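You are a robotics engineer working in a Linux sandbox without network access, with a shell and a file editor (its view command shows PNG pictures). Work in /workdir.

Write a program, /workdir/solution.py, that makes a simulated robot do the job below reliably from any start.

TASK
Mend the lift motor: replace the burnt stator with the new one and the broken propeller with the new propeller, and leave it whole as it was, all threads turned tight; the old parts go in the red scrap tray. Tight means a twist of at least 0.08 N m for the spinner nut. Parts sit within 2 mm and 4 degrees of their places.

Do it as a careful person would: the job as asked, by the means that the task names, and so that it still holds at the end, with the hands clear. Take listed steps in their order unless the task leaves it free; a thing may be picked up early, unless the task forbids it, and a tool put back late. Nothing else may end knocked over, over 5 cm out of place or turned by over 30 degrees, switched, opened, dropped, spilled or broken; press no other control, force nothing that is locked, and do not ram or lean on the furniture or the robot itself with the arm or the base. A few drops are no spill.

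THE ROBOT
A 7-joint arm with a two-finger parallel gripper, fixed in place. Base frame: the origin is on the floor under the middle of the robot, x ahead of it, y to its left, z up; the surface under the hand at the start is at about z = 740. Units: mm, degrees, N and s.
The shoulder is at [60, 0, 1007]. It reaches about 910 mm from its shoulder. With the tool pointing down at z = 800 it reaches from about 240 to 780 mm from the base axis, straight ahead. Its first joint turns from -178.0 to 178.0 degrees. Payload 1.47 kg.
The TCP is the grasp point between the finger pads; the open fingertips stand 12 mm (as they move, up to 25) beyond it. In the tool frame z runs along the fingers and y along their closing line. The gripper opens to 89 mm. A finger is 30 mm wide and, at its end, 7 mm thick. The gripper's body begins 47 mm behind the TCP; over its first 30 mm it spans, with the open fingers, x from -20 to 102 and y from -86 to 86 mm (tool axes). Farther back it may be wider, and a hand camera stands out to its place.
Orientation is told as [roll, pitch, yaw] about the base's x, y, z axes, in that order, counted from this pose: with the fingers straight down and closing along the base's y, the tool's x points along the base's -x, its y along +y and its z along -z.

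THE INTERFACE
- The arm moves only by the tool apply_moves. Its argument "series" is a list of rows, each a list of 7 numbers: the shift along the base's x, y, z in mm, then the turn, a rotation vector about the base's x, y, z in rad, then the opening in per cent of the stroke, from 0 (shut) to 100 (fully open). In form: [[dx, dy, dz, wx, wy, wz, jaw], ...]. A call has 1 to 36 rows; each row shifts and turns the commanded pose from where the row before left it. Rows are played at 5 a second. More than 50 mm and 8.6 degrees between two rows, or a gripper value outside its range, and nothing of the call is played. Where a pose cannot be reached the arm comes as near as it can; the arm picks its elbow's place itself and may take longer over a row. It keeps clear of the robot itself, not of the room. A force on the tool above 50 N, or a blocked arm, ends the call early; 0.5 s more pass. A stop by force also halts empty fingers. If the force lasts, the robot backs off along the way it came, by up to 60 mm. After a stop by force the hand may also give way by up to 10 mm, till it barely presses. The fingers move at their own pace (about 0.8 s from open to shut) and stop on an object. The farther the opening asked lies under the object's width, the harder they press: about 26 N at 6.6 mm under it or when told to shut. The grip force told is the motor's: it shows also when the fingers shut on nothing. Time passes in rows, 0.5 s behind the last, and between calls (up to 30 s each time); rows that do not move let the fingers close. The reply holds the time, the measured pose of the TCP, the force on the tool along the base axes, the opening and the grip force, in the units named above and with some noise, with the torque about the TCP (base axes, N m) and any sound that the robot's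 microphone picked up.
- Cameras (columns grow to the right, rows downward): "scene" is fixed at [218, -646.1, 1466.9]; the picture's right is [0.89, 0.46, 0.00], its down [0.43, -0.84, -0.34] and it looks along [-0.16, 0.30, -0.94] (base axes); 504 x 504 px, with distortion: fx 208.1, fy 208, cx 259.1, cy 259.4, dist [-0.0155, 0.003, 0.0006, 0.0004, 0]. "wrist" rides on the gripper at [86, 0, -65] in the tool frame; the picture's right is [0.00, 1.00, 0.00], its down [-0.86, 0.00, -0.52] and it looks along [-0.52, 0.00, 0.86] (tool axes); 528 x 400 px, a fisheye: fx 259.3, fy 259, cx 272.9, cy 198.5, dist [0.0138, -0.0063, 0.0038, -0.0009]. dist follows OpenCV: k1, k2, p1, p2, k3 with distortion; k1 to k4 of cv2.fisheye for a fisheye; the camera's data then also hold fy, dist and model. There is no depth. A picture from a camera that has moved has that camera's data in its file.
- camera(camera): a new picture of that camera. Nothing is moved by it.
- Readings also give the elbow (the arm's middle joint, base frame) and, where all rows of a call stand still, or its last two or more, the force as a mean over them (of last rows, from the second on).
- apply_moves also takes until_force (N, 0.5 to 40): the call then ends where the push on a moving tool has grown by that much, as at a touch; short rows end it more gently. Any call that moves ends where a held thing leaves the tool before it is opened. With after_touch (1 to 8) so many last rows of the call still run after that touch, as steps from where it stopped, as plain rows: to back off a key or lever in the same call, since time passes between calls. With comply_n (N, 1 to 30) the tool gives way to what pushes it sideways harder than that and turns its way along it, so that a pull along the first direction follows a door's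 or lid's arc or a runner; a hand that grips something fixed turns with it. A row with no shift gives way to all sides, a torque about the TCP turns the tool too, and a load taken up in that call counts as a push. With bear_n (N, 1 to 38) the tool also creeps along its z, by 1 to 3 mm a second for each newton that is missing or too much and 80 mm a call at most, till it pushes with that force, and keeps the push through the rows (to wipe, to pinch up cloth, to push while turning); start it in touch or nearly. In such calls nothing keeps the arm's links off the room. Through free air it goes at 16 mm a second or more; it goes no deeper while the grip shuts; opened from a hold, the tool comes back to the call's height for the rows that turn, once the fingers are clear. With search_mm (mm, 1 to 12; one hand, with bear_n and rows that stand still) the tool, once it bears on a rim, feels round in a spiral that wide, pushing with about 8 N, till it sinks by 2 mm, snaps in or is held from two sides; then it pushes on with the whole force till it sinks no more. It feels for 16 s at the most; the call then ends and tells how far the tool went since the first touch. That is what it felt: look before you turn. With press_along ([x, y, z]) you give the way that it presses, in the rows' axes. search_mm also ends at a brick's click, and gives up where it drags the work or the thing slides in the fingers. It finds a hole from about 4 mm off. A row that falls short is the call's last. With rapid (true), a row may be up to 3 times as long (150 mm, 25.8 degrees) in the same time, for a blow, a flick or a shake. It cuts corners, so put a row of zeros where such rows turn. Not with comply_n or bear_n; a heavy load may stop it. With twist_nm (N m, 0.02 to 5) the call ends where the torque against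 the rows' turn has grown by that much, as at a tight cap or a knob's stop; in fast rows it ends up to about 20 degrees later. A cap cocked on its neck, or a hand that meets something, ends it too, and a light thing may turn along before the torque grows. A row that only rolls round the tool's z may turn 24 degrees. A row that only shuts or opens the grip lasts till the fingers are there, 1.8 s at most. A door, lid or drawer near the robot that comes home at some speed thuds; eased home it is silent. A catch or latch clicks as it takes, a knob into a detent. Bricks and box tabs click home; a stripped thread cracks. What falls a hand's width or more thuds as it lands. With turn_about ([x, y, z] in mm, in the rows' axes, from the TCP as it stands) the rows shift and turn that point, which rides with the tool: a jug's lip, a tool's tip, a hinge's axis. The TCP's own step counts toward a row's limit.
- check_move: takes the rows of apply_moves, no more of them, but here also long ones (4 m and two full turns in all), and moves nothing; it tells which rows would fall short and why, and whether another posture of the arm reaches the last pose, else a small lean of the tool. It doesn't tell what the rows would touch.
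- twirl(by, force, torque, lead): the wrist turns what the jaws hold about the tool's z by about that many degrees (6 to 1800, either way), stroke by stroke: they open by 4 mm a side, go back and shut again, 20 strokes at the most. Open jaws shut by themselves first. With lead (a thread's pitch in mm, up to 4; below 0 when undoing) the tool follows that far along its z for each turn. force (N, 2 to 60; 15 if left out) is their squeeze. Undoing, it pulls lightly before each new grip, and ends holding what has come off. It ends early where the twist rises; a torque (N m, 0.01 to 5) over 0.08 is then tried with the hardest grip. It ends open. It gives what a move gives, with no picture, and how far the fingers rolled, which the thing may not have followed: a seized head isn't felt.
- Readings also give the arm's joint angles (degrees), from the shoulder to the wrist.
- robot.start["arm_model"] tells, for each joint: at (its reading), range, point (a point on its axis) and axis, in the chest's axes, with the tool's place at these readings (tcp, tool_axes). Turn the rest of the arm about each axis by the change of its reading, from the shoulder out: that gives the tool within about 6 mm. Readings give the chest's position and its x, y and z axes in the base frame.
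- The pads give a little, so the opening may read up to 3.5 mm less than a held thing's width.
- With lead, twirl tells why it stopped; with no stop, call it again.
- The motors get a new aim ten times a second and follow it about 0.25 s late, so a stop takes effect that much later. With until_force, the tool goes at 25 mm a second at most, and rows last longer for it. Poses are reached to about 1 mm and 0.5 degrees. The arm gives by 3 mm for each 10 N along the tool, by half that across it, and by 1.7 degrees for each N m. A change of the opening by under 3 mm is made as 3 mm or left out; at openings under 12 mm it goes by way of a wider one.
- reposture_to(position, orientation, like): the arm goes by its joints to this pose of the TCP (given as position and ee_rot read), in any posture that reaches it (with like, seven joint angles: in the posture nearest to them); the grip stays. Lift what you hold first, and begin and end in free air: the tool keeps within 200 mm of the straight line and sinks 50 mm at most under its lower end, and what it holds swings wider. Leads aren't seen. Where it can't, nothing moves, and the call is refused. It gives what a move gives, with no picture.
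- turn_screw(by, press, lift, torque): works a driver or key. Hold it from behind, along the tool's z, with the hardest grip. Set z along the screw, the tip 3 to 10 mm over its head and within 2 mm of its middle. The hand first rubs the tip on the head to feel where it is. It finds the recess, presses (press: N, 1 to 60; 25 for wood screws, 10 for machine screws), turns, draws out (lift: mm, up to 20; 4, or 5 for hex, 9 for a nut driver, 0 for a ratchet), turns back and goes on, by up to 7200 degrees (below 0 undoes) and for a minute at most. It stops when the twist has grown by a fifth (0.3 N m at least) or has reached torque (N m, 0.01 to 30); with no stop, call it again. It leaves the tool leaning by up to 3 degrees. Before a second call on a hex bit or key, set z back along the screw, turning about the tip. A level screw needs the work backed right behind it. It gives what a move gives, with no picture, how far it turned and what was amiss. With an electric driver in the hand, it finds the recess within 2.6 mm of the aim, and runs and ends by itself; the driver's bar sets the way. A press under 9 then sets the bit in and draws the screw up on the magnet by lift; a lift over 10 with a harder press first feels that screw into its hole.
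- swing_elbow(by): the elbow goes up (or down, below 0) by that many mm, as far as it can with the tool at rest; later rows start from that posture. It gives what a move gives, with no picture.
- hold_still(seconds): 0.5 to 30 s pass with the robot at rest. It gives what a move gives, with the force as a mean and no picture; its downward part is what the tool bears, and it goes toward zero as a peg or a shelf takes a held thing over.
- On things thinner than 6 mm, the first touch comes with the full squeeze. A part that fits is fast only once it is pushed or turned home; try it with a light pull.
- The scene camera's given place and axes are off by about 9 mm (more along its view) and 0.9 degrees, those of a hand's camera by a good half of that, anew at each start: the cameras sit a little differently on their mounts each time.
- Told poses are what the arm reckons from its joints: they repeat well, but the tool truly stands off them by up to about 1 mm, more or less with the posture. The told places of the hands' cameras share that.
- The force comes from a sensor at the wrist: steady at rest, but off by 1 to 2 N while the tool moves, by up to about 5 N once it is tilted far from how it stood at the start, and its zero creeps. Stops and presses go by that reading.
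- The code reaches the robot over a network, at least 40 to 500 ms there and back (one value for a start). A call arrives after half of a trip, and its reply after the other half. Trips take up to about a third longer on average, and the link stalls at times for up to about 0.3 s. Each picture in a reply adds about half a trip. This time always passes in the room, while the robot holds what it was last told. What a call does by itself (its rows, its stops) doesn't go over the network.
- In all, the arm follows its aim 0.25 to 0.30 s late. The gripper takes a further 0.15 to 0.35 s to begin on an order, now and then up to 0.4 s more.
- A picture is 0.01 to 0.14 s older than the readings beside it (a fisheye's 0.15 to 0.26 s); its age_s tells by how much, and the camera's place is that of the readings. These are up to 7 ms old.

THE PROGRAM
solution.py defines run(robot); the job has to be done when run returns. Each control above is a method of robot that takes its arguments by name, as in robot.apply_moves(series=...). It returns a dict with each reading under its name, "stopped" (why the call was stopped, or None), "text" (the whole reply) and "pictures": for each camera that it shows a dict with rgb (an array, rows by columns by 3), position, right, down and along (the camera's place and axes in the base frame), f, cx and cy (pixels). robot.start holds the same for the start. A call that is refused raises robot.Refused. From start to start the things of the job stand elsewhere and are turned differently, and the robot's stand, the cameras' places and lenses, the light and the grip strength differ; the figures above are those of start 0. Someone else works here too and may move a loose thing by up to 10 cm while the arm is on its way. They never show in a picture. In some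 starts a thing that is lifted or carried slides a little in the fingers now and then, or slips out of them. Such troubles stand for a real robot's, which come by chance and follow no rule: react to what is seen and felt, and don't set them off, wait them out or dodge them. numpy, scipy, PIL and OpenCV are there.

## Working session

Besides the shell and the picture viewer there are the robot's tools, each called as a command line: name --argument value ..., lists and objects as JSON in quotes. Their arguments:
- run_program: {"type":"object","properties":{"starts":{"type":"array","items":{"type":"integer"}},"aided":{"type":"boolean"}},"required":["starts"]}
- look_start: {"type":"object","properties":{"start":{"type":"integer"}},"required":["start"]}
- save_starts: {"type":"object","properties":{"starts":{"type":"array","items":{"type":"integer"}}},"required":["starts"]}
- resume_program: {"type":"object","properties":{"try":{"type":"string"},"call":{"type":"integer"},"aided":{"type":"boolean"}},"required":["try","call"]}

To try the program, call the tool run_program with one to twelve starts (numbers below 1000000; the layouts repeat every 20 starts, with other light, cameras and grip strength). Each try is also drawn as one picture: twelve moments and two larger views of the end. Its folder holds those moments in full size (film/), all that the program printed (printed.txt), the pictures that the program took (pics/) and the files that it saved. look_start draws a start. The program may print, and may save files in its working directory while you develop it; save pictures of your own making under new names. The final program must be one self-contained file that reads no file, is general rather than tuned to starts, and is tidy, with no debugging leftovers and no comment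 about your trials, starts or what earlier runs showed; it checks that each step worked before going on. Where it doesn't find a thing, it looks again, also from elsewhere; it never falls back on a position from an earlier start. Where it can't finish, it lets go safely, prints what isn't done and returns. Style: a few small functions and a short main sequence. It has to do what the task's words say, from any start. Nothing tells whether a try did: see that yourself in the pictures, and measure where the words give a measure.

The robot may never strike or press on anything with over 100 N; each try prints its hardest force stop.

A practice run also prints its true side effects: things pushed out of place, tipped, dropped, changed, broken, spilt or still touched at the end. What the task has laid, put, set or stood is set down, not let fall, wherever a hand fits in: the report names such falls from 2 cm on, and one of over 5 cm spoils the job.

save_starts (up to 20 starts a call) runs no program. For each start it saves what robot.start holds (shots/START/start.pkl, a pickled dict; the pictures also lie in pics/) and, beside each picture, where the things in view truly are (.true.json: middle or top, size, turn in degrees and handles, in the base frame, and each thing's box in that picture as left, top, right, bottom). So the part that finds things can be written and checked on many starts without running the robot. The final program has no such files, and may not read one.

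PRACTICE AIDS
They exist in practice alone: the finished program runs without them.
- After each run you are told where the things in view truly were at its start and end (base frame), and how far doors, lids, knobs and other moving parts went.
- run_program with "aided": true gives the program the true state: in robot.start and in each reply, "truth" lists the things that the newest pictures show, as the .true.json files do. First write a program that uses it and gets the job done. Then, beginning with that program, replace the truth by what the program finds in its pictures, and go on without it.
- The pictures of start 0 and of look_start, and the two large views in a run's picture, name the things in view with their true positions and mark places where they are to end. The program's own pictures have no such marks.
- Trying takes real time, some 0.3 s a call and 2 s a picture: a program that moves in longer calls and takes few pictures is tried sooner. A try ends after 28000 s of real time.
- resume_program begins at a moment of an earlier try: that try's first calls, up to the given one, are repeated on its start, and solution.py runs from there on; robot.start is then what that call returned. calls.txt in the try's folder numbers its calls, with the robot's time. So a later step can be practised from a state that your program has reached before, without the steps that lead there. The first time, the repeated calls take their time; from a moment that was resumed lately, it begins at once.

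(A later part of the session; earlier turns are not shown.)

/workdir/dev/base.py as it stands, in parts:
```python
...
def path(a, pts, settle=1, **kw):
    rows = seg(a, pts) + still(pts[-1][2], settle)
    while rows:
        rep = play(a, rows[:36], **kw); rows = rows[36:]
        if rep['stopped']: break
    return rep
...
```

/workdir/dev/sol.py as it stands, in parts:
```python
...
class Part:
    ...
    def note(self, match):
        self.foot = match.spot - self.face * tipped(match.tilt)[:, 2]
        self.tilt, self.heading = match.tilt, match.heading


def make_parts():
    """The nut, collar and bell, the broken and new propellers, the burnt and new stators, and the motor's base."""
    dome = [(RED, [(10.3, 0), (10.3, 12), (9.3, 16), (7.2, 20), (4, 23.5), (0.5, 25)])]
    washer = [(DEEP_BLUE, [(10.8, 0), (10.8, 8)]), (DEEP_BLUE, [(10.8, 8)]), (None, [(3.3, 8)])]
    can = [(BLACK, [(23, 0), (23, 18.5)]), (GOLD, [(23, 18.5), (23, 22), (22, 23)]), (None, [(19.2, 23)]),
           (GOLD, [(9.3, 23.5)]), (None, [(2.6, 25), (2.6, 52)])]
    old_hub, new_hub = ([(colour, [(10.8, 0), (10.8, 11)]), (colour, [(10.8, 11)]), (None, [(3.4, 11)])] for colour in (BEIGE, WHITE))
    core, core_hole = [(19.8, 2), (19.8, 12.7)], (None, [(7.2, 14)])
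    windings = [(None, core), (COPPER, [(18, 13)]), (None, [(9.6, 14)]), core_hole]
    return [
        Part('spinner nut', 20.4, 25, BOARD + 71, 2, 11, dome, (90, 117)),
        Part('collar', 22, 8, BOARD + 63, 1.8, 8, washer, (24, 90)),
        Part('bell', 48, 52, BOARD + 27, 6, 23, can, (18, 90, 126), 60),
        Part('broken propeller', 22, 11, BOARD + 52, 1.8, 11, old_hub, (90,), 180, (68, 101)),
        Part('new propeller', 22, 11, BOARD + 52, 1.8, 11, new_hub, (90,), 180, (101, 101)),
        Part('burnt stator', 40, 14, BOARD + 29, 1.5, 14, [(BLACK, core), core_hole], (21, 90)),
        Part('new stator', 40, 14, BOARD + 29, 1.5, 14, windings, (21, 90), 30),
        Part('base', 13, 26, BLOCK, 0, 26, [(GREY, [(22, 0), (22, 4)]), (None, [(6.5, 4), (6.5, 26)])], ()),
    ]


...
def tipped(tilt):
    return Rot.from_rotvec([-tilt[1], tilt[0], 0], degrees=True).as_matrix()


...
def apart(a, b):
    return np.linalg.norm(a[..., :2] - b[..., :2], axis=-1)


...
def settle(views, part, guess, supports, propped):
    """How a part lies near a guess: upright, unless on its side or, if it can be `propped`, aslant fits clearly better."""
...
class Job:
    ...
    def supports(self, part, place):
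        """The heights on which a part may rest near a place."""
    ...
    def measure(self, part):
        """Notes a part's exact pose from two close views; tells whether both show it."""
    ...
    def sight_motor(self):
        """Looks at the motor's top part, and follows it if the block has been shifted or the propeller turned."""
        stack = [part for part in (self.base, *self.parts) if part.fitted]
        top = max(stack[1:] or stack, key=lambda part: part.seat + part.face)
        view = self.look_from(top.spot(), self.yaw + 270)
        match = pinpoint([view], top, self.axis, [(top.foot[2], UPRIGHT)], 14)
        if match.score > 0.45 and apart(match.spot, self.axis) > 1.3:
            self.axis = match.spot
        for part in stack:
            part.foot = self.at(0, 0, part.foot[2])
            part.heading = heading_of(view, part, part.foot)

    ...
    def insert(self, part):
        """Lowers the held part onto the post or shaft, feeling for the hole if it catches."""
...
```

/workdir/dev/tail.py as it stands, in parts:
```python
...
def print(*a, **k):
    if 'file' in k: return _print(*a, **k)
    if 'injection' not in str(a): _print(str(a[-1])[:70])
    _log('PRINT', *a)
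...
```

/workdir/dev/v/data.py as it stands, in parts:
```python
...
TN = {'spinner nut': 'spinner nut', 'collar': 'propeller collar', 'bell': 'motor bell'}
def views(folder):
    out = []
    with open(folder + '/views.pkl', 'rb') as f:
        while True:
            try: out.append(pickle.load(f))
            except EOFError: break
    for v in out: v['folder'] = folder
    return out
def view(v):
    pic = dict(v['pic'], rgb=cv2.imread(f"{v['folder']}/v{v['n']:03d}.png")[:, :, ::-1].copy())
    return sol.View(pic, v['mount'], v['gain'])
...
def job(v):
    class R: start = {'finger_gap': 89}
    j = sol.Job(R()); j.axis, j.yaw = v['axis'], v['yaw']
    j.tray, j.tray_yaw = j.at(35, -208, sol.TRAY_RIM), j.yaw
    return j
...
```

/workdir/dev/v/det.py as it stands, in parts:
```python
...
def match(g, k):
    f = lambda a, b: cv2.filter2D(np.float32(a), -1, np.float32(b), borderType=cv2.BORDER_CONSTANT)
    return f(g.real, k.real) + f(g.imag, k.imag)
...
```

run_program --starts '[110,111,112,113,114,115,116,117,118,119]' --aided true

```text
start 110: the program ran to its end; ended at 1217 s after 440 calls; force stops 0; side effects: none; picture: runs/033_start110/film.png
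truly, at the start (base frame, mm): new stator middle [387.0, -473.0, 756.0], turned 126.0 degrees; new propeller middle [574.0, -468.0, 766.0], turned 135.0 degrees; propeller collar middle [401.0, -578.0, 816.0], turned -135.0 degrees; motor bell middle [401.0, -578.0, 802.0], turned -135.0 degrees; spinner nut middle [401.0, -578.0, 833.0], turned -135.0 degrees; burnt stator middle [401.0, -578.0, 785.0], turned -135.0 degrees; broken propeller middle [410.0, -566.0, 806.0], turned -127.0 degrees; lift scrap top [278.0, -750.0, 753.0], turned -135.0 degrees; motor test block middle [401.0, -578.0, 771.0], turned -135.0 degrees; blue project board middle [426.0, -603.0, 756.0], turned -135.0 degrees
truly, at the end (base frame, mm): new stator middle [401.0, -578.0, 785.0], turned -15.0 degrees; new propeller middle [401.0, -578.0, 806.0], turned -127.0 degrees; propeller collar middle [401.0, -578.0, 816.0], turned -113.0 degrees; motor bell middle [401.0, -578.0, 802.0], turned -75.0 degrees; spinner nut middle [401.0, -578.0, 833.0], turned -156.0 degrees; burnt stator middle [220.0, -725.0, 760.0], turned -133.0 degrees; broken propeller middle [294.0, -740.0, 758.0], turned 133.0 degrees; lift scrap top [279.0, -750.0, 753.0], turned -135.0 degrees; motor test block middle [401.0, -578.0, 771.0], turned -135.0 degrees; blue project board middle [426.0, -603.0, 756.0], turned -135.0 degrees; red scrap tray middle [279.0, -750.0, 761.0], turned -135.0 degrees; lift motor leaflet middle [606.0, -786.0, 873.0], turned -135.0 degrees
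The motor is mended.

start 111: the program ran to its end; ended at 933 s after 401 calls; force stops 0; side effects: none; picture: runs/033_start111/film.png
truly, at the start (base frame, mm): new stator middle [642.0, -281.0, 754.0], turned -1.0 degrees; new propeller middle [609.0, -362.0, 766.0], turned 135.0 degrees; propeller collar middle [436.0, -472.0, 816.0], turned -135.0 degrees; motor bell middle [436.0, -472.0, 802.0], turned -135.0 degrees; spinner nut middle [436.0, -472.0, 833.0], turned -135.0 degrees; burnt stator middle [436.0, -472.0, 785.0], turned -135.0 degrees; broken propeller middle [445.0, -460.0, 806.0], turned -127.0 degrees; lift scrap top [314.0, -644.0, 753.0], turned -135.0 degrees; motor test block middle [436.0, -472.0, 771.0], turned -135.0 degrees; red scrap tray middle [314.0, -644.0, 761.0], turned -135.0 degrees; blue project board middle [461.0, -496.0, 756.0], turned -135.0 degrees; landing pad middle [137.0, -793.0, 764.0], its own corners [[139.0, -802.0, 741.0], [147.0, -677.0, 750.0], [165.0, -748.0, 830.0], [130.0, -946.0, 741.0]], 19% lying open
truly, at the end (base frame, mm): new stator middle [437.0, -472.0, 785.0], turned -166.0 degrees; new propeller middle [436.0, -472.0, 806.0], turned -126.0 degrees; propeller collar middle [436.0, -472.0, 816.0], turned -158.0 degrees; motor bell middle [437.0, -472.0, 802.0], turned -14.0 degrees; spinner nut middle [437.0, -472.0, 833.0], turned 33.0 degrees; burnt stator middle [257.0, -621.0, 760.0], turned -175.0 degrees; broken propeller middle [333.0, -636.0, 758.0], turned 137.0 degrees; lift scrap top [314.0, -644.0, 753.0], turned -135.0 degrees; motor test block middle [437.0, -472.0, 771.0], turned -135.0 degrees; blue project board middle [461.0, -497.0, 756.0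], turned -135.0 degrees; red scrap tray middle [314.0, -644.0, 761.0], turned -135.0 degrees; lift motor leaflet middle [649.0, -654.0, 873.0], turned -137.0 degrees
The motor is mended.

start 112: the program ran to its end; ended at 893 s after 408 calls; force stops 0; side effects: none; picture: runs/033_start112/film.png
truly, at the start (base frame, mm): new stator middle [542.0, -526.0, 756.0], turned 119.0 degrees; new propeller middle [610.0, -362.0, 766.0], turned 135.0 degrees; propeller collar middle [436.0, -472.0, 816.0], turned -135.0 degrees; motor bell middle [436.0, -472.0, 802.0], turned -135.0 degrees; spinner nut middle [436.0, -472.0, 833.0], turned -135.0 degrees; burnt stator middle [436.0, -472.0, 785.0], turned -135.0 degrees; broken propeller middle [445.0, -460.0, 806.0], turned -127.0 degrees; lift scrap top [314.0, -643.0, 753.0], turned -135.0 degrees; motor test block middle [436.0, -472.0, 771.0], turned -135.0 degrees; blue project board middle [461.0, -496.0, 756.0], turned -135.0 degrees
truly, at the end (base frame, mm): new stator middle [437.0, -472.0, 785.0], turned 133.0 degrees; new propeller middle [436.0, -472.0, 806.0], turned -127.0 degrees; propeller collar middle [436.0, -472.0, 816.0], turned 30.0 degrees; motor bell middle [436.0, -472.0, 802.0], turned -135.0 degrees; spinner nut middle [436.0, -472.0, 833.0], turned 163.0 degrees; burnt stator middle [256.0, -623.0, 760.0], turned 48.0 degrees; broken propeller middle [330.0, -636.0, 758.0], turned 135.0 degrees; lift scrap top [314.0, -644.0, 753.0], turned -135.0 degrees; motor test block middle [436.0, -472.0, 771.0], turned -135.0 degrees; blue project board middle [461.0, -497.0, 756.0], turned -135.0 degrees; red scrap tray middle [314.0, -644.0, 761.0], turned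 -135.0 degrees; lift motor leaflet middle [637.0, -704.0, 873.0], turned -126.0 degrees
the new stator does not go on
the spinner nut is not where it should be
The motor is mended.

start 113: the program ran to its end; ended at 1055 s after 410 calls; force stops 0; side effects: none; picture: runs/033_start113/film.png
truly, at the start (base frame, mm): new stator middle [572.0, -296.0, 756.0], turned -16.0 degrees; new propeller middle [716.0, -327.0, 766.0], turned 135.0 degrees; propeller collar middle [542.0, -436.0, 816.0], turned -135.0 degrees; motor bell middle [542.0, -436.0, 802.0], turned -135.0 degrees; spinner nut middle [542.0, -436.0, 833.0], turned -135.0 degrees; burnt stator middle [542.0, -436.0, 785.0], turned -135.0 degrees; broken propeller middle [551.0, -424.0, 806.0], turned -127.0 degrees; lift scrap top [420.0, -608.0, 753.0], turned -135.0 degrees
truly, at the end (base frame, mm): new stator middle [543.0, -436.0, 785.0], turned -15.0 degrees; new propeller middle [543.0, -436.0, 806.0], turned 53.0 degrees; propeller collar middle [542.0, -436.0, 816.0], turned -135.0 degrees; motor bell middle [543.0, -436.0, 802.0], turned -15.0 degrees; spinner nut middle [543.0, -436.0, 833.0], turned 35.0 degrees; burnt stator middle [363.0, -587.0, 760.0], turned 162.0 degrees; broken propeller middle [438.0, -603.0, 758.0], turned 135.0 degrees; lift scrap top [420.0, -608.0, 753.0], turned -135.0 degrees; motor test block middle [543.0, -436.0, 771.0], turned -135.0 degrees; blue project board middle [567.0, -461.0, 756.0], turned -135.0 degrees; red scrap tray middle [420.0, -608.0, 761.0], turned -135.0 degrees; lift motor leaflet middle [760.0, -617.0, 873.0], turned -135.0 degrees
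stopped in row 15: the held thing left the tool; the commanded pose is
the new propeller is not in the fingers
The motor is mended.

start 114: the program ran to its end; ended at 781 s after 315 calls; force stops 0; side effects: none; picture: runs/033_start114/film.png
truly, at the start (base frame, mm): new stator middle [708.0, 238.0, 756.0], turned 151.0 degrees; new propeller middle [637.0, 175.0, 766.0], turned -180.0 degrees; propeller collar middle [592.0, -25.0, 816.0], turned -90.0 degrees; motor bell middle [592.0, -25.0, 802.0], turned -90.0 degrees; spinner nut middle [592.0, -25.0, 833.0], turned -90.0 degrees; burnt stator middle [592.0, -25.0, 785.0], turned -90.0 degrees; broken propeller middle [590.0, -10.0, 806.0], turned -82.0 degrees; lift scrap top [627.0, -233.0, 753.0], turned -90.0 degrees; motor test block middle [592.0, -25.0, 771.0], turned -90.0 degrees; blue project board middle [627.0, -25.0, 756.0], turned -90.0 degrees
truly, at the end (base frame, mm): new stator middle [592.0, -25.0, 785.0], turned 179.0 degrees; new propeller middle [592.0, -24.0, 806.0], turned -81.0 degrees; propeller collar middle [592.0, -25.0, 816.0], turned -89.0 degrees; motor bell middle [592.0, -25.0, 802.0], turned -31.0 degrees; spinner nut middle [592.0, -25.0, 833.0], turned 153.0 degrees; burnt stator middle [572.0, -257.0, 760.0], turned -91.0 degrees; broken propeller middle [634.0, -217.0, 758.0], turned 179.0 degrees; lift scrap top [627.0, -233.0, 753.0], turned -90.0 degrees; motor test block middle [592.0, -25.0, 771.0], turned -90.0 degrees; blue project board middle [627.0, -25.0, 756.0], turned -90.0 degrees; red scrap tray middle [627.0, -233.0, 761.0], turned -90.0 degrees; lift motor leaflet middle [878.0, -50.0, 873.0], turned -86.0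 degrees
The motor is mended.

start 115: the program ran to its end; ended at 1075 s after 390 calls; force stops 0; side effects: none; picture: runs/033_start115/film.png
truly, at the start (base frame, mm): new stator middle [481.0, -354.0, 753.0], turned 82.0 degrees; new propeller middle [716.0, -327.0, 766.0], turned 135.0 degrees; propeller collar middle [542.0, -436.0, 816.0], turned -135.0 degrees; motor bell middle [542.0, -436.0, 802.0], turned -135.0 degrees; spinner nut middle [542.0, -436.0, 833.0], turned -135.0 degrees; burnt stator middle [542.0, -436.0, 785.0], turned -135.0 degrees; broken propeller middle [551.0, -424.0, 806.0], turned -127.0 degrees; lift scrap top [420.0, -608.0, 753.0], turned -135.0 degrees; motor test block middle [542.0, -436.0, 771.0], turned -135.0 degrees; red scrap tray middle [420.0, -608.0, 761.0], turned -135.0 degrees; blue project board middle [567.0, -461.0, 756.0], turned -135.0 degrees
truly, at the end (base frame, mm): new stator middle [542.0, -437.0, 785.0], turned 165.0 degrees; new propeller middle [542.0, -436.0, 806.0], turned -127.0 degrees; propeller collar middle [542.0, -436.0, 816.0], turned -132.0 degrees; motor bell middle [542.0, -437.0, 802.0], turned -15.0 degrees; spinner nut middle [542.0, -437.0, 833.0], turned 110.0 degrees; burnt stator middle [363.0, -586.0, 760.0], turned -135.0 degrees; broken propeller middle [435.0, -603.0, 758.0], turned 134.0 degrees; lift scrap top [420.0, -608.0, 753.0], turned -135.0 degrees; motor test block middle [542.0, -437.0, 771.0], turned -135.0 degrees; blue project board middle [567.0, -461.0, 756.0], turned -135.0 degrees; red scrap tray middle [420.0, -608.0, 761.0], turned -135.0 degrees; lift motor leaflet middle [741.0, -655.0, 873.0], turned -138.0 degrees
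The motor is mended.

start 116: the program ran to its end; ended at 713 s after 302 calls; force stops 0; side effects: none; picture: runs/033_start116/film.png
truly, at the start (base frame, mm): new stator middle [600.0, -480.0, 756.0], turned 137.0 degrees; new propeller middle [609.0, -362.0, 766.0], turned 135.0 degrees; propeller collar middle [436.0, -472.0, 816.0], turned -135.0 degrees; motor bell middle [436.0, -472.0, 802.0], turned -135.0 degrees; spinner nut middle [436.0, -472.0, 833.0], turned -135.0 degrees; burnt stator middle [436.0, -472.0, 785.0], turned -135.0 degrees; broken propeller middle [445.0, -460.0, 806.0], turned -127.0 degrees; lift scrap top [314.0, -644.0, 753.0], turned -135.0 degrees; motor test block middle [436.0, -472.0, 771.0], turned -135.0 degrees; blue project board middle [461.0, -496.0, 756.0], turned -135.0 degrees; blue club t-shirt middle [791.0, -188.0, 779.0], its own corners (two of the hem, then the upper outer ends) [[851.0, -134.0, 746.0], [810.0, -201.0, 745.0], [709.0, -130.0, 745.0], [885.0, -197.0, 747.0]], the middle of its top edge [688.0, -216.0, 746.0], 17% lying open; shirt tub middle [790.0, -175.0, 782.0], turned 135.0 degrees
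truly, at the end (base frame, mm): new stator middle [437.0, -472.0, 785.0], turned 138.0 degrees; new propeller middle [437.0, -472.0, 806.0], turned -127.0 degrees; propeller collar middle [436.0, -472.0, 816.0], turned 145.0 degrees; motor bell middle [436.0, -472.0, 802.0], turned -14.0 degrees; spinner nut middle [436.0, -472.0, 833.0], turned 166.0 degrees; burnt stator middle [258.0, -621.0, 760.0], turned -132.0 degrees; broken propeller middle [310.0, -615.0, 758.0], turned 134.0 degrees; lift scrap top [314.0, -644.0, 753.0], turned -135.0 degrees; motor test block middle [436.0, -472.0, 771.0], turned -135.0 degrees; blue project board middle [461.0, -497.0, 756.0], turned -135.0 degrees; red scrap tray middle [314.0, -644.0, 761.0], turned -135.0 degrees; lift motor leaflet middle [629.0, -700.0, 873.0], turned -142.0 degrees
truly, parts that move: card spares box inner wall turns from 90 (shut) to 0 (open) degrees: 0 at the start, 0 to 0 on the way, 0 at the end
The motor is mended.

start 117: the program ran to its end; ended at 1812 s after 639 calls; force stops 0; side effects: none; picture: runs/033_start117/film.png
truly, at the start (base frame, mm): new stator middle [601.0, -399.0, 756.0], turned 52.0 degrees; new propeller middle [645.0, -327.0, 766.0], turned 135.0 degrees; propeller collar middle [472.0, -436.0, 816.0], turned -135.0 degrees; motor bell middle [472.0, -436.0, 802.0], turned -135.0 degrees; spinner nut middle [472.0, -436.0, 833.0], turned -135.0 degrees; broken propeller middle [481.0, -424.0, 806.0], turned -127.0 degrees; lift scrap top [349.0, -608.0, 753.0], turned -135.0 degrees; red scrap tray middle [349.0, -608.0, 761.0], turned -135.0 degrees; motor test block middle [472.0, -436.0, 771.0], turned -135.0 degrees; landing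 pad middle [172.0, -757.0, 764.0], its own corners [[174.0, -767.0, 741.0], [182.0, -642.0, 750.0], [201.0, -712.0, 830.0], [165.0, -911.0, 741.0]], 19% lying open; blue project board middle [496.0, -461.0, 756.0], turned -135.0 degrees
truly, at the end (base frame, mm): new stator middle [471.0, -437.0, 785.0], turned -106.0 degrees; new propeller middle [472.0, -437.0, 806.0], turned -127.0 degrees; propeller collar middle [472.0, -437.0, 816.0], turned 1.0 degrees; motor bell middle [472.0, -437.0, 802.0], turned -134.0 degrees; spinner nut middle [472.0, -437.0, 833.0], turned 95.0 degrees; burnt stator middle [295.0, -586.0, 760.0], turned -134.0 degrees; broken propeller middle [368.0, -602.0, 758.0], turned 134.0 degrees; lift scrap top [349.0, -608.0, 753.0], turned -135.0 degrees; motor test block middle [472.0, -437.0, 771.0], turned -135.0 degrees; blue project board middle [497.0, -461.0, 756.0], turned -135.0 degrees; red scrap tray middle [349.0, -608.0, 761.0], turned -135.0 degrees; lift motor leaflet middle [668.0, -666.0, 873.0], turned -127.0 degrees
the new stator cannot be found
the new stator cannot be found
the new stator cannot be found
the new stator cannot be found
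the new stator cannot be found
the new stator cannot be found
the new stator cannot be found
The motor is mended.

start 118: the program ran to its end; ended at 733 s after 319 calls; force stops 0; side effects: none; picture: runs/033_start118/film.png
truly, at the start (base frame, mm): new stator middle [665.0, -397.0, 756.0], turned -159.0 degrees; new propeller middle [574.0, -397.0, 766.0], turned 135.0 degrees; propeller collar middle [401.0, -507.0, 816.0], turned -135.0 degrees; motor bell middle [401.0, -507.0, 802.0], turned -135.0 degrees; spinner nut middle [401.0, -507.0, 833.0], turned -135.0 degrees; burnt stator middle [401.0, -507.0, 785.0], turned -135.0 degrees; broken propeller middle [410.0, -495.0, 806.0], turned -127.0 degrees; lift scrap top [279.0, -679.0, 753.0], turned -135.0 degrees; motor test block middle [401.0, -507.0, 771.0], turned -135.0 degrees; blue project board middle [426.0, -532.0, 756.0], turned -135.0 degrees; red scrap tray middle [279.0, -679.0, 761.0], turned -135.0 degrees
truly, at the end (base frame, mm): new stator middle [401.0, -507.0, 785.0], turned -19.0 degrees; new propeller middle [401.0, -507.0, 806.0], turned -127.0 degrees; propeller collar middle [401.0, -507.0, 816.0], turned -130.0 degrees; motor bell middle [401.0, -507.0, 802.0], turned -135.0 degrees; spinner nut middle [401.0, -507.0, 833.0], turned 112.0 degrees; burnt stator middle [221.0, -656.0, 760.0], turned 55.0 degrees; broken propeller middle [297.0, -671.0, 758.0], turned 136.0 degrees; lift scrap top [279.0, -679.0, 753.0], turned -135.0 degrees; motor test block middle [401.0, -507.0, 771.0], turned -135.0 degrees; blue project board middle [426.0, -532.0, 756.0], turned -135.0 degrees; red scrap tray middle [279.0, -679.0, 761.0], turned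 -135.0 degrees; lift motor leaflet middle [616.0, -696.0, 873.0], turned -137.0 degrees
the burnt stator is not in the fingers
The motor is mended.

start 119: the program ran to its end; ended at 783 s after 341 calls; force stops 0; side effects: none; picture: runs/033_start119/film.png
truly, at the start (base frame, mm): new stator middle [558.0, -496.0, 756.0], turned -77.0 degrees; new propeller middle [610.0, -433.0, 766.0], turned 135.0 degrees; propeller collar middle [436.0, -542.0, 816.0], turned -135.0 degrees; motor bell middle [436.0, -542.0, 802.0], turned -135.0 degrees; spinner nut middle [436.0, -542.0, 833.0], turned -135.0 degrees; burnt stator middle [436.0, -542.0, 785.0], turned -135.0 degrees; broken propeller middle [445.0, -530.0, 806.0], turned -127.0 degrees; lift scrap top [314.0, -714.0, 753.0], turned -135.0 degrees; motor test block middle [436.0, -542.0, 771.0], turned -135.0 degrees; blue project board middle [461.0, -567.0, 756.0], turned -135.0 degrees
truly, at the end (base frame, mm): new stator middle [437.0, -543.0, 785.0], turned -76.0 degrees; new propeller middle [437.0, -543.0, 806.0], turned -127.0 degrees; propeller collar middle [436.0, -543.0, 816.0], turned -135.0 degrees; motor bell middle [437.0, -542.0, 802.0], turned 45.0 degrees; spinner nut middle [437.0, -542.0, 833.0], turned -135.0 degrees; burnt stator middle [258.0, -693.0, 760.0], turned -170.0 degrees; broken propeller middle [332.0, -708.0, 758.0], turned 134.0 degrees; lift scrap top [314.0, -714.0, 753.0], turned -135.0 degrees; motor test block middle [437.0, -542.0, 771.0], turned -135.0 degrees; blue project board middle [461.0, -567.0, 756.0], turned -135.0 degrees; red scrap tray middle [314.0, -714.0, 761.0], turned -135.0 degrees; lift motor leaflet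 middle [642.0, -742.0, 873.0], turned -133.0 degrees
the views of the spinner nut do not agree
The motor is mended.
```

```bash
cd /workdir; n=$(grep -n "INJECT new stator" runs/033_start117/log.txt | head -1 | cut -d: -f1); sed -n "$n,\$p" runs/033_start117/log.txt | grep -E "INJECT|PRINT|= locate|> nudge|= best_grasp|FAILED|= search|= settle|camera TRUE" | cut -c1-200 | sed 's/  */ /g' | head -60
```

```text
INJECT new stator 8 of 12
PRINT Setback: stopped by injection: the held thing left the tool
 = search new stator True [ 491.7 -430.2 774.2] [21. 0.]
 = settle new stator 0.36 [ 501.9 -429.7 788.5] on 767 tilt [78.9 26.7]
 = measure new stator FAILED
 = search new stator False [ 488.6 -434.3 786.9] [78.9 26.7]
 = search new stator False [ 488.6 -434.3 786.9] [78.9 26.7]
 = search new stator False [ 488.6 -434.3 786.9] [78.9 26.7]
 = search new stator False [ 488.6 -434.3 786.9] [78.9 26.7]
 = search new stator False [ 488.6 -434.3 786.9] [78.9 26.7]
 = search new stator True [ 481.3 -433. 785.2] [-14.8 -14.8]
 = search new stator False [ 481.3 -433. 785.2] [-14.8 -14.8]
 = settle new stator 0.25 [ 485.6 -438.6 792. ] on 778 tilt [0. 0.]
 = measure new stator FAILED
 = search new stator False [ 485.8 -437.9 778. ] [0. 0.]
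 = search new stator False [ 485.8 -437.9 778. ] [0. 0.]
 = search new stator False [ 485.8 -437.9 778. ] [0. 0.]
 = search new stator False [ 485.8 -437.9 778. ] [0. 0.]
 = search new stator False [ 485.8 -437.9 778. ] [0. 0.]
 = search new stator False [ 485.8 -437.9 778. ] [0. 0.]
PRINT Setback: the new stator cannot be found
 = search new stator True [ 497.3 -428.9 785.2] [ 14.8 -14.8]
 = settle new stator 0.24 [ 489.4 -435.8 781. ] on 767 tilt [0. 0.]
 = measure new stator FAILED
 = search new stator True [ 472.7 -424.7 806. ] [ 34.4 -83.1]
 = settle new stator 0.30 [ 484.5 -438.6 792. ] on 778 tilt [0. 0.]
 = measure new stator FAILED
 = search new stator False [ 486.2 -439.7 778. ] [0. 0.]
 = search new stator False [ 486.2 -439.7 778. ] [0. 0.]
 = search new stator False [ 486.2 -439.7 778. ] [0. 0.]
 = search new stator False [ 486.2 -439.7 778. ] [0. 0.]
 = search new stator False [ 486.2 -439.7 778. ] [0. 0.]
 = search new stator False [ 486.2 -439.7 778. ] [0. 0.]
 = search new stator False [ 486.2 -439.7 778. ] [0. 0.]
PRINT Setback: the new stator cannot be found
 = search new stator False [ 486.2 -439.7 778. ] [0. 0.]
 = search new stator True [ 493.1 -432.1 774.2] [21. 0.]
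 246 camera TRUE [494.0, -432.0, 787.0] foot 764.0 yaw 56.0 tilt 41
 = search new stator True [ 498.1 -431.7 778. ] [0. 0.]
 = settle new stator 0.26 [ 494. -431.6 792. ] on 778 tilt [0. 0.]
 = measure new stator FAILED
 = search new stator False [ 493.3 -431.6 778. ] [0. 0.]
 = search new stator False [ 493.3 -431.6 778. ] [0. 0.]
 = search new stator False [ 493.3 -431.6 778. ] [0. 0.]
 = search new stator False [ 493.3 -431.6 778. ] [0. 0.]
 = search new stator False [ 493.3 -431.6 778. ] [0. 0.]
 = search new stator True [ 481.1 -433. 785.2] [-14.8 -14.8]
 = search new stator False [ 481.1 -433. 785.2] [-14.8 -14.8]
 = settle new stator 0.27 [ 486.4 -438.1 792. ] on 778 tilt [0. 0.]
 = measure new stator FAILED
 = search new stator False [ 487.3 -439.8 778. ] [0. 0.]
 = search new stator False [ 487.3 -439.8 778. ] [0. 0.]
 = search new stator False [ 487.3 -439.8 778. ] [0. 0.]
 = search new stator False [ 487.3 -439.8 778. ] [0. 0.]
 = search new stator False [ 487.3 -439.8 778. ] [0. 0.]
 = search new stator False [ 487.3 -439.8 778. ] [0. 0.]
PRINT Setback: the new stator cannot be found
 = search new stator True [ 500.5 -428.2 785.2] [ -0. -21.]
 = settle new stator 0.40 [ 497.2 -424.7 787. ] on 767 tilt [36.6 85.3]
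 = measure new stator FAILED
```

```bash
cd /workdir; head -52 runs/033_start119/log.txt | cut -c1-200 | sed 's/  */ /g' | grep -v " app "; grep -B8 "does not go on" runs/033_start112/log.txt | cut -c1-200 | sed 's/  */ /g'; grep -B8 "nut is not where" runs/033_start112/log.txt | cut -c1-200 | sed 's/  */ /g'
```

```text
> find_motor
 = find_patches 0.53 [ 431.5 -539.9 749. ] -44
 1 t5 rep 0 [ 438.5 -504.5 1044.7] [ 0.1 0. 135.9] F [-0.2 0.1 0. ] Tz 0.0 gap 88.9 j 2 -1 -9 
 3 camera 
 = find_patches 0.60 [ 435.5 -549.9 749. ] -46.0
 5 camera 
 7 camera TRUE [436.0, -542.0, 833.0] foot 820.0 yaw -135.0 tilt 0
 9 camera TRUE [436.0, -542.0, 833.0] foot 820.0 yaw -135.0 tilt 0
 12 camera TRUE [436.0, -542.0, 833.0] foot 820.0 yaw -135.0 tilt 0
 14 camera TRUE [436.0, -542.0, 833.0] foot 820.0 yaw -135.0 tilt 0
 16 camera TRUE [436.0, -542.0, 833.0] foot 820.0 yaw -135.0 tilt 0
PRINT Setback: the views of the spinner nut do not agree
> recover
> find_motor
 = find_patches 0.53 [ 431.5 -539.9 749. ] -44
 19 t27 rep 0 [ 438.2 -504.2 1045.2] [ 0. 0.1 136.2] F [0. 0.2 0.2] Tz -0.01 gap 88.9 j 0 0 -9 
 21 camera TRUE [436.0, -542.0, 833.0] foot 820.0 yaw -135.0 tilt 0
 = find_patches 0.60 [ 437.5 -547.9 749. ] -46.0
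 23 camera TRUE [436.0, -542.0, 833.0] foot 820.0 yaw -135.0 tilt 0
 25 camera TRUE [436.0, -542.0, 833.0] foot 820.0 yaw -135.0 tilt 0
 27 camera TRUE [436.0, -542.0, 833.0] foot 820.0 yaw -135.0 tilt 0
 30 camera TRUE [436.0, -542.0, 833.0] foot 820.0 yaw -135.0 tilt 0
 32 camera TRUE [436.0, -542.0, 833.0] foot 820.0 yaw -135.0 tilt 0
 34 camera TRUE [436.0, -542.0, 833.0] foot 820.0 yaw -135.0 tilt 0
 = pinpoint new stator 0.64 [ 556.2 -495.3 763. ] on 749 tilt [0. 0.] off 0.5
 = pinpoint new stator 0.35 [ 198.3 -816.6 760. ] on 740 tilt [ 63.6 -63.6] off 17.1
 = pinpoint new stator 0.44 [ 160.8 -280.3 760. ] on 740 tilt [-63.6 -63.6] off 13.2
 = pinpoint new stator 0.33 [ 114.6 -805.3 760.2] on 740 tilt [-14.8 -14.8] off 14.9
 = search new stator True [ 556.2 -495.3 749. ] [0. 0.]
 = fit_propeller new propeller [0.77 0.10 [ 611.2 -428.4 760. ]] [0.77 0.10 [ 610.5 -428.7 759.8]] [0.41 0.10 [ 577.7 -406.4 774.1]]
 = search new propeller True [ 611.2 -428.4 749. ] [0. 0.]
 = find_motor [ 436.4 -542.4 820. ] -46.0 mount [ 0.7 5.1 -10.6] [-0. -0.1 -0.1] gain [ 99.1 99.8 101.1] blade 53.0
> put_aside spinner nut
> unscrew
 228 t507 app 11 [ 433.3 -474.3 839.8] [ -0.3 -0.6 -133.1] F [-0. 0.4 -1. ] Tz 0.01 gap 40.0 j -6 3 -100 
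 229 camera TRUE [433.0, -475.0, 821.0] foot 813.0 yaw 133.0 tilt 2
 = pinpoint new stator 0.60 [ 433.9 -474.7 827.9] on 814 tilt [0. 0.] off 0.8
 = present new stator foot [ 433.2 -474.2 813.9] head -1.4 want -31.0 TRUE [433.0, -475.0, 821.0] foot 813.0 yaw 133.0 tilt 2
 230 t508 app 2 [ 433.9 -474.6 822.9] [ 0.3 -0.6 -132.6] F [ 0. 0. -0.8] Tz 0.01 gap 40.0 j -6 3 -101 
 231 t510 app 9 until=4 [ 434.4 -475. 819.1] [ 0.3 -0.6 -132.6] F [ 0. 0. -0.2] Tz 0.0 gap 40.0 j -6 3 -101 row 4: the force on the tool changed by as much a
 232 t518 app 5 bear_=8 searc=4 [ 436.1 -471.9 812.4] [ 0.4 -1. -131.6] F [-0.5 0.8 6.6] Tz 0.02 gap 40.0 j -6 3 -101 row 5: it sank and bears again, or is held from t
 233 t520 app 5 bear_=1 [ 436.1 -471.9 812.4] [ 0.4 -0.9 -131.6] F [-0.8 0.5 0.8] Tz 0.04 gap 40.0 j -5 3 -101 
PRINT Setback: the new stator does not go on
 347 t760 app 1 [ 233.8 -448.6 766.8] [ 0.1 -0.1 -136.1] F [ 0.3 0. -0.7] Tz 0.0 gap 34.5 j 4 -3 -111 
 348 t762 app 1 [ 234.3 -449.2 766.6] [ 0.1 -0.1 -135.6] F [ 0.1 0.1 -0.4] Tz 0.0 gap 20.0 j 4 -3 -111 
 349 t763 app 4 until=6 [ 234.5 -449.1 774.9] [ 0.2 -0.1 -135.6] F [-0.3 -0.3 -0.6] Tz -0.01 gap 20.0 j 4 -3 -111 
 350 t764 app 3 [ 234.5 -447.8 808.1] [ 0.1 -0.1 -135.6] F [ 0.5 -0.2 -0.5] Tz 0.01 gap 20.0 j 5 -2 -112 
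> start_nut
 351 t768 app 17 [ 436.1 -472.5 876.2] [ -0.1 -0.1 -81.4] F [ 0.2 0. -0.5] Tz 0.0 gap 19.5 j 16 -10 -144 
 352 camera TRUE [436.0, -472.0, 865.0] foot 852.0 yaw 165.0 tilt 0
 = pinpoint spinner nut 0.89 [ 436.6 -475.3 860.4] on 849 tilt [0. 0.] off 3.3
PRINT Setback: the spinner nut is not where it should be
```

```bash
cd /workdir; grep -E -B2 "= sight_motor" runs/033_start112/log.txt | grep -v "^--" | cut -c1-150 | sed 's/  */ /g' | head -40; echo; for s in 110 111 113 114 115 116 117 118 119; do grep -h "= find_motor" runs/033_start$s/log.txt | cut -c1-45; grep -h "= pinpoint base" runs/033_start$s/log.txt | cut -c1-100| sed 's/  */ /g' | head -6; done
```

```text
 49 camera TRUE [315.0, -408.0, 752.0] foot 740.0 yaw 108.0 tilt 0
 = pinpoint collar 0.85 [ 436.3 -471.7 820. ] on 812 tilt [0. 0.] off 0.4
 = sight_motor [ 436.7 -471.6 820. ]
 77 camera TRUE [378.0, -445.0, 753.0] foot 749.0 yaw -133.0 tilt 0
 = pinpoint broken propeller 0.69 [ 436.7 -471.4 812. ] on 801 tilt [0. 0.] off 0.2
 = sight_motor [ 436.7 -471.6 820. ]
 89 camera TRUE [350.0, -479.0, 753.0] foot 749.0 yaw -95.0 tilt 0
 = pinpoint broken propeller 0.69 [ 436.6 -471.3 812. ] on 801 tilt [0. 0.] off 0.3
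 = sight_motor [ 436.7 -471.6 820. ]
 158 camera TRUE [437.0, -472.0, 785.0] foot 778.0 yaw -134.0 tilt 0
 = pinpoint base 0.49 [ 424.7 -483.5 793. ] on 767 tilt [0. 0.] off 16.9
 = sight_motor [ 424.7 -483.5 793. ]
 207 camera TRUE [483.0, -503.0, 767.0] foot 746.0 yaw 111.0 tilt 40
 = pinpoint base 0.48 [ 433.7 -474.5 793. ] on 767 tilt [0. 0.] off 12.7
 = sight_motor [ 433.7 -474.5 793. ]
 240 camera TRUE [432.0, -257.0, 747.0] foot 740.0 yaw 129.0 tilt 0
 = pinpoint base 0.54 [ 436.6 -471.5 793. ] on 767 tilt [0. 0.] off 4.2
 = sight_motor [ 436.6 -471.5 793. ]
 316 camera TRUE [314.0, -424.0, 744.0] foot 740.0 yaw 121.0 tilt 0
 = pinpoint new propeller 0.67 [ 436.4 -471.9 812. ] on 801 tilt [0. 0.] off 0.4
 = sight_motor [ 436.6 -471.5 793. ]
 359 camera TRUE [235.0, -449.0, 752.0] foot 740.0 yaw 110.0 tilt 0
 = pinpoint collar 0.83 [ 436.3 -471.3 820. ] on 812 tilt [0. 0.] off 0.3
 = sight_motor [ 436.6 -471.5 793. ]

  = find_motor [ 401.1 -577.7  820. ] -45.0 m
 = pinpoint base 0.47 [ 401.5 -576.9 793. ] on 767 tilt [0. 0.] off 0.9
 = pinpoint base 0.62 [ 401.1 -577.7 793. ] on 767 tilt [0. 0.] off 0.1
 = pinpoint base 0.60 [ 400.7 -577.5 793. ] on 767 tilt [0. 0.] off 0.4
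 = pinpoint base 0.63 [ 401.1 -578. 793. ] on 767 tilt [0. 0.] off 0.3
  = find_motor [ 435.7 -471.7  820. ] -47.0 m
 = pinpoint base 0.67 [ 436. -471.4 793. ] on 767 tilt [0. 0.] off 0.4
 = pinpoint base 0.66 [ 436. -471.7 793. ] on 767 tilt [0. 0.] off 0.3
 = pinpoint base 0.64 [ 435.7 -471.6 793. ] on 767 tilt [0. 0.] off 0.0
 = pinpoint base 0.66 [ 436.4 -471.7 793. ] on 767 tilt [0. 0.] off 0.7
  = find_motor [ 542.4 -436.1  820. ] -45.0 m
 = pinpoint base 0.64 [ 542.3 -436.4 793. ] on 767 tilt [0. 0.] off 0.4
 = pinpoint base 0.69 [ 542.3 -436.5 793. ] on 767 tilt [0. 0.] off 0.4
  = find_motor [591.8 -24.4 820. ] 0.0 mount 
 = pinpoint base 0.63 [591.8 -23.9 793. ] on 767 tilt [0. 0.] off 0.5
 = pinpoint base 0.63 [591.9 -24.2 793. ] on 767 tilt [0. 0.] off 0.2
  = find_motor [ 542.2 -436.5  820. ] -45.0 m
 = pinpoint base 0.56 [ 541.8 -437.5 793. ] on 767 tilt [0. 0.] off 1.1
 = pinpoint base 0.66 [ 542.3 -436.9 793. ] on 767 tilt [0. 0.] off 0.4
  = find_motor [ 436.8 -471.2  820. ] -46.0 m
  = find_motor [ 471.8 -436.7  820. ] -46.0 m
 = pinpoint base 0.72 [ 471.9 -436.8 793. ] on 767 tilt [0. 0.] off 0.2
 = pinpoint base 0.37 [ 472.6 -436.2 793. ] on 767 tilt [0. 0.] off 1.0
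 = pinpoint base 0.38 [ 475.7 -433.8 793. ] on 767 tilt [0. 0.] off 4.9
 = pinpoint base 0.34 [ 472.8 -436.1 793. ] on 767 tilt [0. 0.] off 1.2
 = pinpoint base 0.33 [ 472.7 -435.9 793. ] on 767 tilt [0. 0.] off 1.3
 = pinpoint base 0.36 [ 472.9 -436.2 793. ] on 767 tilt [0. 0.] off 1.2
  = find_motor [ 401.1 -506.6  820. ] -45.0 m
 = pinpoint base 0.61 [ 401.1 -506.6 793. ] on 767 tilt [0. 0.] off 0.0
 = pinpoint base 0.61 [ 401.6 -506.4 793. ] on 767 tilt [0. 0.] off 0.5
  = find_motor [ 436.4 -542.4  820. ] -46.0 m
 = pinpoint base 0.61 [ 436.6 -542.9 793. ] on 767 tilt [0. 0.] off 0.6
 = pinpoint base 0.64 [ 437.2 -542.1 793. ] on 767 tilt [0. 0.] off 0.8
```

```bash
cd /workdir; cat dev/v/data.py; cat dev/v/ev.py | head -80
```

```text
import sys, glob, pickle, os
sys.path.insert(0, '/workdir/dev')
import numpy as np, cv2
import sol
TN = {'spinner nut': 'spinner nut', 'collar': 'propeller collar', 'bell': 'motor bell'}
def views(folder):
    out = []
    with open(folder + '/views.pkl', 'rb') as f:
        while True:
            try: out.append(pickle.load(f))
            except EOFError: break
    for v in out: v['folder'] = folder
    return out
def view(v):
    pic = dict(v['pic'], rgb=cv2.imread(f"{v['folder']}/v{v['n']:03d}.png")[:, :, ::-1].copy())
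    return sol.View(pic, v['mount'], v['gain'])
def truth(v, part):
    return v['truth'].get(TN.get(part.name, part.name))
def job(v):
    class R: start = {'finger_gap': 89}
    j = sol.Job(R()); j.axis, j.yaw = v['axis'], v['yaw']
    j.tray, j.tray_yaw = j.at(35, -208, sol.TRAY_RIM), j.yaw
    return j
if __name__ == '__main__':
    for f in sorted(glob.glob('runs/021_start*')):
        vs = views(f); print(f, len(vs), os.path.getsize(f + '/views.pkl'))
    print(vs[5]['truth'].keys(), vs[5]['truth']['new stator'], vs[5]['ctx'])
"""wide-search evaluation"""
import sys, time; sys.path.insert(0, '/workdir/dev/v')
from data import *
from multiprocessing import Pool
np.set_printoptions(precision=0, suppress=True, linewidth=200)
def cases(pattern):
    out = []
    for f in sorted(glob.glob(pattern)):
        last = {}
        for v in views(f):
            last.update(v['truth'])
            if v['axis'] is None or v['pic']['position'][2] < 955 or 'find_motor' in v['ctx']: continue
            out.append(dict(v, known=dict(last)))
    return out
def one(v):
    V, res = view(v), []
    for k in range(7):
        j = job(v); part = j.parts[k]
        for p in j.parts:
            t = v['known'].get(TN.get(p.name, p.name))
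            if t:
                c = np.array(t['centre']); p.foot, p.tilt = c - [0, 0, p.height / 2], sol.UPRIGHT
                p.fitted = sol.apart(c, j.axis) < (18 if p is j.broken else 3) and t['tilt'] < 3
        t = v['known'].get(TN.get(part.name, part.name))
        if not t or part.fitted or part is j.broken: continue
        c = np.array(t['centre']); px = V.pixels(c)
        centre = np.array([*(V.eye + V.axes[2] / -V.axes[2][2] * (V.eye[2] - 750) * 0.65)[:2], sol.BOARD])
        half = 280 if V.eye[2] > 1000 else 125
        inw = abs(c - centre)[:2].max() < half - 5
        vis = inw and truth(v, part) and 25 < px[1] < 222 and np.hypot(px[0] - 272, px[1] - 198) < 235
        hidden = not inw and abs(c - centre)[:2].max() > half + 30
        if not vis and not hidden: continue
        got = []
        orig = sol.pinpoint
        def spy(*a, **kw):
            m = orig(*a, **kw); got.append(m); return m
        sol.pinpoint = spy
        part.foot = None
        ok = j.search(part, V, centre, half)
        sol.pinpoint = orig
        others = [o.spot() for o in j.parts if o is not part and o.foot is not None and not o.fitted]
        got = [m for m in got if V.past_fingers(m.spot) and all(sol.apart(m.spot, o) > 18 for o in others) and sol.inside(j.on_board(m.spot), sol.WORK_AREA)]
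        got = [m._replace(score=m.score - m.doubt) for m in got]
        right = [m.score for m in got if sol.apart(m.spot, c) < 20]
        wrong = [m for m in got if sol.apart(m.spot, c) >= 20]
        w = max(wrong, key=lambda m: m.score, default=None)
        good = ok and sol.apart(part.spot(), c) < 20 if vis else not ok
        res.append((part.name, bool(vis), bool(good), max(right, default=-1), w.score if w else -1, v['folder'][5:] + f"/v{v['n']:03d}", t['tilt'], w and V.pixels(w.spot), w and np.linalg.norm(w.tilt)))
    return res
if __name__ == '__main__':
    cs = cases(sys.argv[1])[::int(sys.argv[2]) if len(sys.argv) > 2 else 1]
    t0 = time.time(); cv2.setNumThreads(1)
    with Pool(2) as p: R = [r for rs in p.map(one, cs) for r in rs]
    pickle.dump(R, open('/tmp/ev.pkl', 'wb'))
    print(len(cs), 'views', round(time.time() - t0), 's')
    for name in sorted({r[0] for r in R}):
        a = [r for r in R if r[0] == name and r[1]]; b = [r for r in R if r[0] == name and not r[1]]
        print(f'{name:16s} seen {sum(r[2] for r in a)}/{len(a)} true', np.percentile([r[3] for r in a] or [0], [0, 10, 50]) * 100, f'absent ok {sum(r[2] for r in b)}/{len(b)} false', np.percentile([r[4] for r in a + b], [50, 90, 100]) * 100)
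    for r in [r for r in R if not r[2] and r[1]][:12]: print(r[0], f'{r[3]:.2f} {r[4]:.2f}', *r[5:])
```

```bash
cd /workdir; cat > dev/v/ev_settle.py <<'E'
"""close-view evaluation of settle() on all measure() pairs"""
import sys, time; sys.path.insert(0, '/workdir/dev/v')
from data import *
from multiprocessing import Pool
np.set_printoptions(precision=0, suppress=True, linewidth=200)
def cases(pats):
    out = []
    for f in sorted(sum((glob.glob(p) for p in pats), [])):
        try: vs = views(f)
        except Exception: continue
        for a, b in zip(vs, vs[1:]):
            if a['ctx'][-1:] == ['measure'] and b['ctx'][-1:] == ['measure'] and b['n'] - a['n'] <= 3 and 'prop' not in a['part']:
                t = b['truth'].get(TN.get(b['part'], b['part']))
                if t and t['tilt'] > 4 and np.linalg.norm(np.array(t['centre'][:2]) - b['pic']['position'][:2]) < 125: out.append((a, b, t))
    return out
def one(c):
    a, b, t = c; res = []
    for extra in ((), (45,)):
        j = job(b); part = next(p for p in j.parts if p.name == b['part']); part.leans = tuple(sorted(part.leans + extra))
        cen = np.array(t['centre']); V = [view(a), view(b)]
        guess = cen + [3, -3, 0]
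        if sol.apart(cen, j.axis) < 40:
            j.bell.fitted = j.collar.fitted = False
        m = sol.settle(V, part, guess, j.supports(part, guess) or [sol.BLOCK], True)
        part.note(m); mid = part.foot + sol.tipped(part.tilt)[:, 2] * part.height / 2
        res.append((round(m.score, 2), round(np.linalg.norm(mid - cen), 1), round(np.linalg.norm(m.tilt))))
    return b['folder'][5:], b['n'], b['part'], t['tilt'], *res
if __name__ == '__main__':
    cs = cases(sys.argv[1:]); cv2.setNumThreads(1); print(len(cs))
    with Pool(2) as p: R = p.map(one, cs)
    for r in R:
        if r[4] != r[5] and (abs(r[4][1] - r[5][1]) > 1.5) or r[5][1] > 4: print(*r)
    for k in (4, 5): print('ok', sum(r[k][1] < 4 and r[k][0] > 0.35 for r in R), len(R))
E
time python3 dev/v/ev_settle.py 'runs/033*' 'runs/025*' 'runs/027*' 2>&1 | tail -50
```

```text
64
025_start16 60 collar 41 (np.float32(0.71), np.float64(3.5), 20) (np.float32(0.79), np.float64(1.4), 41)
033_start110 221 new stator 44 (np.float32(0.4), np.float64(8.2), 69) (np.float32(0.61), np.float64(1.1), 42)
033_start110 317 bell 19 (np.float32(0.62), np.float64(19.3), 126) (np.float32(0.62), np.float64(19.3), 126)
033_start113 147 burnt stator 48 (np.float32(0.36), np.float64(9.4), 26) (np.float32(0.36), np.float64(9.5), 26)
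033_start113 153 burnt stator 48 (np.float32(0.42), np.float64(22.0), 94) (np.float32(0.42), np.float64(22.0), 94)
033_start113 169 burnt stator 48 (np.float32(0.47), np.float64(12.6), 24) (np.float32(0.47), np.float64(12.6), 24)
ok 59 64
ok 60 64
real	2m33.668s
user	4m34.942s
sys	0m0.594s
```

```bash
cd /workdir; sed -i 's/if not t or part.fitted or part is j.broken: continue/if not t or part.fitted or part.blades: continue/' dev/v/ev.py; python3 dev/v/ev.py 'runs/033_start11[0-3]' 3 2>&1 | tail -20; python3 - <<'E'
s=open('/workdir/dev/sol.py').read()
s=s.replace("washer, (24, 90))","washer, (24, 45, 90))").replace("core_hole], (21, 90))","core_hole], (21, 45, 90))").replace("windings, (21, 90), 30)","windings, (21, 45, 90), 30)")
s=s.replace("if match.score > 0.45 and apart(match.spot, self.axis) > 1.3:","if match.score > 0.55 and apart(match.spot, self.axis) > 1.3:")
open('/workdir/dev/sol.py','w').write(s)
E
python3 dev/v/ev.py 'runs/033_start11[0-3]' 3 2>&1 | tail -20; grep -h -B1 "= sight_motor" runs/03[123]*/log.txt | grep pinpoint | awk '{n=$3; if ($4 !~ /^0/) {n=$3" "$4; s=$5} else s=$4; if (!(n in lo) || s<lo[n]) lo[n]=s; c[n]++; t[n]+=s} END {for (i in c) print i, c[i], lo[i], t[i]/c[i]}'
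```

```text
31 views 182 s
bell             seen 5/5 true [71. 71. 72.] absent ok 6/7 false [18. 28. 30.]
burnt stator     seen 3/6 true [31. 32. 55.] absent ok 13/16 false [18. 47. 53.]
collar           seen 9/9 true [50. 70. 85.] absent ok 13/13 false [ 2. 11. 12.]
new stator       seen 5/7 true [23. 32. 52.] absent ok 9/12 false [18. 46. 50.]
spinner nut      seen 8/8 true [71. 75. 82.] absent ok 8/12 false [30. 38. 51.]
new stator 0.23 0.31 033_start110/v229 56 [307.  97.] 0.0
burnt stator 0.33 0.47 033_start113/v143 48 [262.  71.] 21.0
burnt stator 0.37 0.46 033_start113/v157 48 [270.  65.] 21.0
new stator 0.48 0.50 033_start113/v157 0 [269.  65.] 21.0
burnt stator 0.31 0.41 033_start113/v163 48 [468. 154.] 90.0
31 views 237 s
bell             seen 5/5 true [71. 71. 72.] absent ok 6/7 false [18. 28. 30.]
burnt stator     seen 5/6 true [35. 44. 64.] absent ok 11/16 false [24. 50. 53.]
collar           seen 9/9 true [50. 70. 85.] absent ok 13/13 false [ 2. 11. 12.]
new stator       seen 5/7 true [23. 36. 52.] absent ok 9/12 false [18. 46. 50.]
spinner nut      seen 8/8 true [71. 75. 82.] absent ok 8/12 false [30. 38. 51.]
new stator 0.23 0.31 033_start110/v229 56 [307.  97.] 0.0
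new stator 0.48 0.50 033_start113/v157 0 [269.  65.] 21.0
burnt stator 0.35 0.41 033_start113/v163 48 [468. 154.] 90.0
broken propeller 6 0.59 0.66
bell 48 0.39 0.638542
new propeller 7 0.65 0.661429
base 35 0.33 0.554286
new stator 7 -0.04 0.344286
burnt stator 4 0.45 0.4775
collar 12 0.47 0.778333
```

```bash
cd /workdir; python3 - <<'E'
s=open('/workdir/dev/sol.py').read()
s=s.replace("if match.score > 0.55 and apart(match.spot, self.axis) > 1.3:","if match.score > (0.55 if top is self.base else 0.45) and apart(match.spot, self.axis) > 1.3:")
open('/workdir/dev/sol.py','w').write(s)
E
grep -A1 "> uncover" runs/03[123]*/log.txt | grep " app " | cut -c1-150; grep -c "> nudge" runs/033*/log.txt; awk 'length > 120' dev/sol.py | wc -l; grep -hE "= best_grasp" runs/033*/log.txt | grep -v "room 8.0 shift 0" | sed 's/  */ /g' | cut -c1-100
```

```text
runs/033_start110/log.txt:2
runs/033_start111/log.txt:2
runs/033_start112/log.txt:1
runs/033_start113/log.txt:3
runs/033_start114/log.txt:0
runs/033_start115/log.txt:1
runs/033_start116/log.txt:0
runs/033_start117/log.txt:0
runs/033_start118/log.txt:0
runs/033_start119/log.txt:0
24
 = best_grasp bell uv [-70.7 20.7] room -1.8 shift -7 yaw 47 z 766.2
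 = best_grasp new stator uv [-52.7 31.2] room -6.3 shift 7 yaw 176 z 759.7
 = best_grasp new stator uv [-47.1 34.7] room -4.7 shift 7 yaw 159 z 758.6
 = best_grasp new stator uv [-34.4 73.2] room 2.4 shift 7 yaw 90 z 762.7
 = best_grasp burnt stator uv [ -11.8 -182.4] room -11.4 shift 0 yaw -45 z 756.4
 = best_grasp new stator uv [ 1.3 282.6] room -6.6 shift 7 yaw 92 z 748.6
 = best_grasp new stator uv [ 45.2 290.5] room -4.6 shift 0 yaw 92 z 746.6
 = best_grasp new stator uv [ 88.6 294.8] room 0.0 shift 0 yaw 92 z 745.6
 = best_grasp collar uv [-59.7 -23.4] room -3.2 shift 0 yaw 15 z 750.8
 = best_grasp collar uv [-54.3 -66.8] room 8.0 shift -7 yaw 45 z 750.8
 = best_grasp burnt stator uv [-0.3 17.3] room 5.3 shift 7 yaw 90 z 779.5
 = best_grasp spinner nut uv [-107.2 -90.2] room -6.2 shift 0 yaw 15 z 742.0
 = best_grasp spinner nut uv [-105.5 -137.7] room 1.5 shift -7 yaw 0 z 742.0
 = best_grasp burnt stator uv [ 2.3 -10.2] room -5.6 shift 7 yaw -12 z 787.2
 = best_grasp bell uv [0.6 0.1] room -8.4 shift -7 yaw -180 z 782.0
 = best_grasp burnt stator uv [ -7.8 -78.5] room 7.5 shift 7 yaw -90 z 750.5
 = best_grasp new stator uv [ 97.3 180.9] room -2.9 shift 7 yaw -85 z 757.2
 = best_grasp new stator uv [-103.5 15.2] room -12.0 shift 0 yaw -174 z 747.9
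 = best_grasp new stator uv [-110.8 -31.6] room 3.6 shift 7 yaw -180 z 746.6
 = best_grasp new stator uv [-173. -83.2] room 2.7 shift 7 yaw -135 z 746.6
 = best_grasp collar uv [-65.3 -28.6] room 1.1 shift 0 yaw 15 z 750.8
 = best_grasp new stator uv [14.6 23.7] room 2.9 shift 7 yaw 66 z 783.8
 = best_grasp collar uv [-115. -47.8] room -0.0 shift 0 yaw 15 z 741.8
 = best_grasp burnt stator uv [ -19.9 -215.2] room -1.0 shift -7 yaw 88 z 756.4
 = best_grasp new stator uv [109.3 264.3] room -0.3 shift 0 yaw 120 z 750.5
 = best_grasp burnt stator uv [ -3.7 -43.3] room 3.8 shift 0 yaw -56 z 777.1
 = best_grasp bell uv [ 0.7 -0.3] room -14.5 shift 0 yaw -120 z 782.0
 = best_grasp spinner nut uv [-37.1 -31.4] room 4.1 shift 0 yaw -165 z 769.0
```

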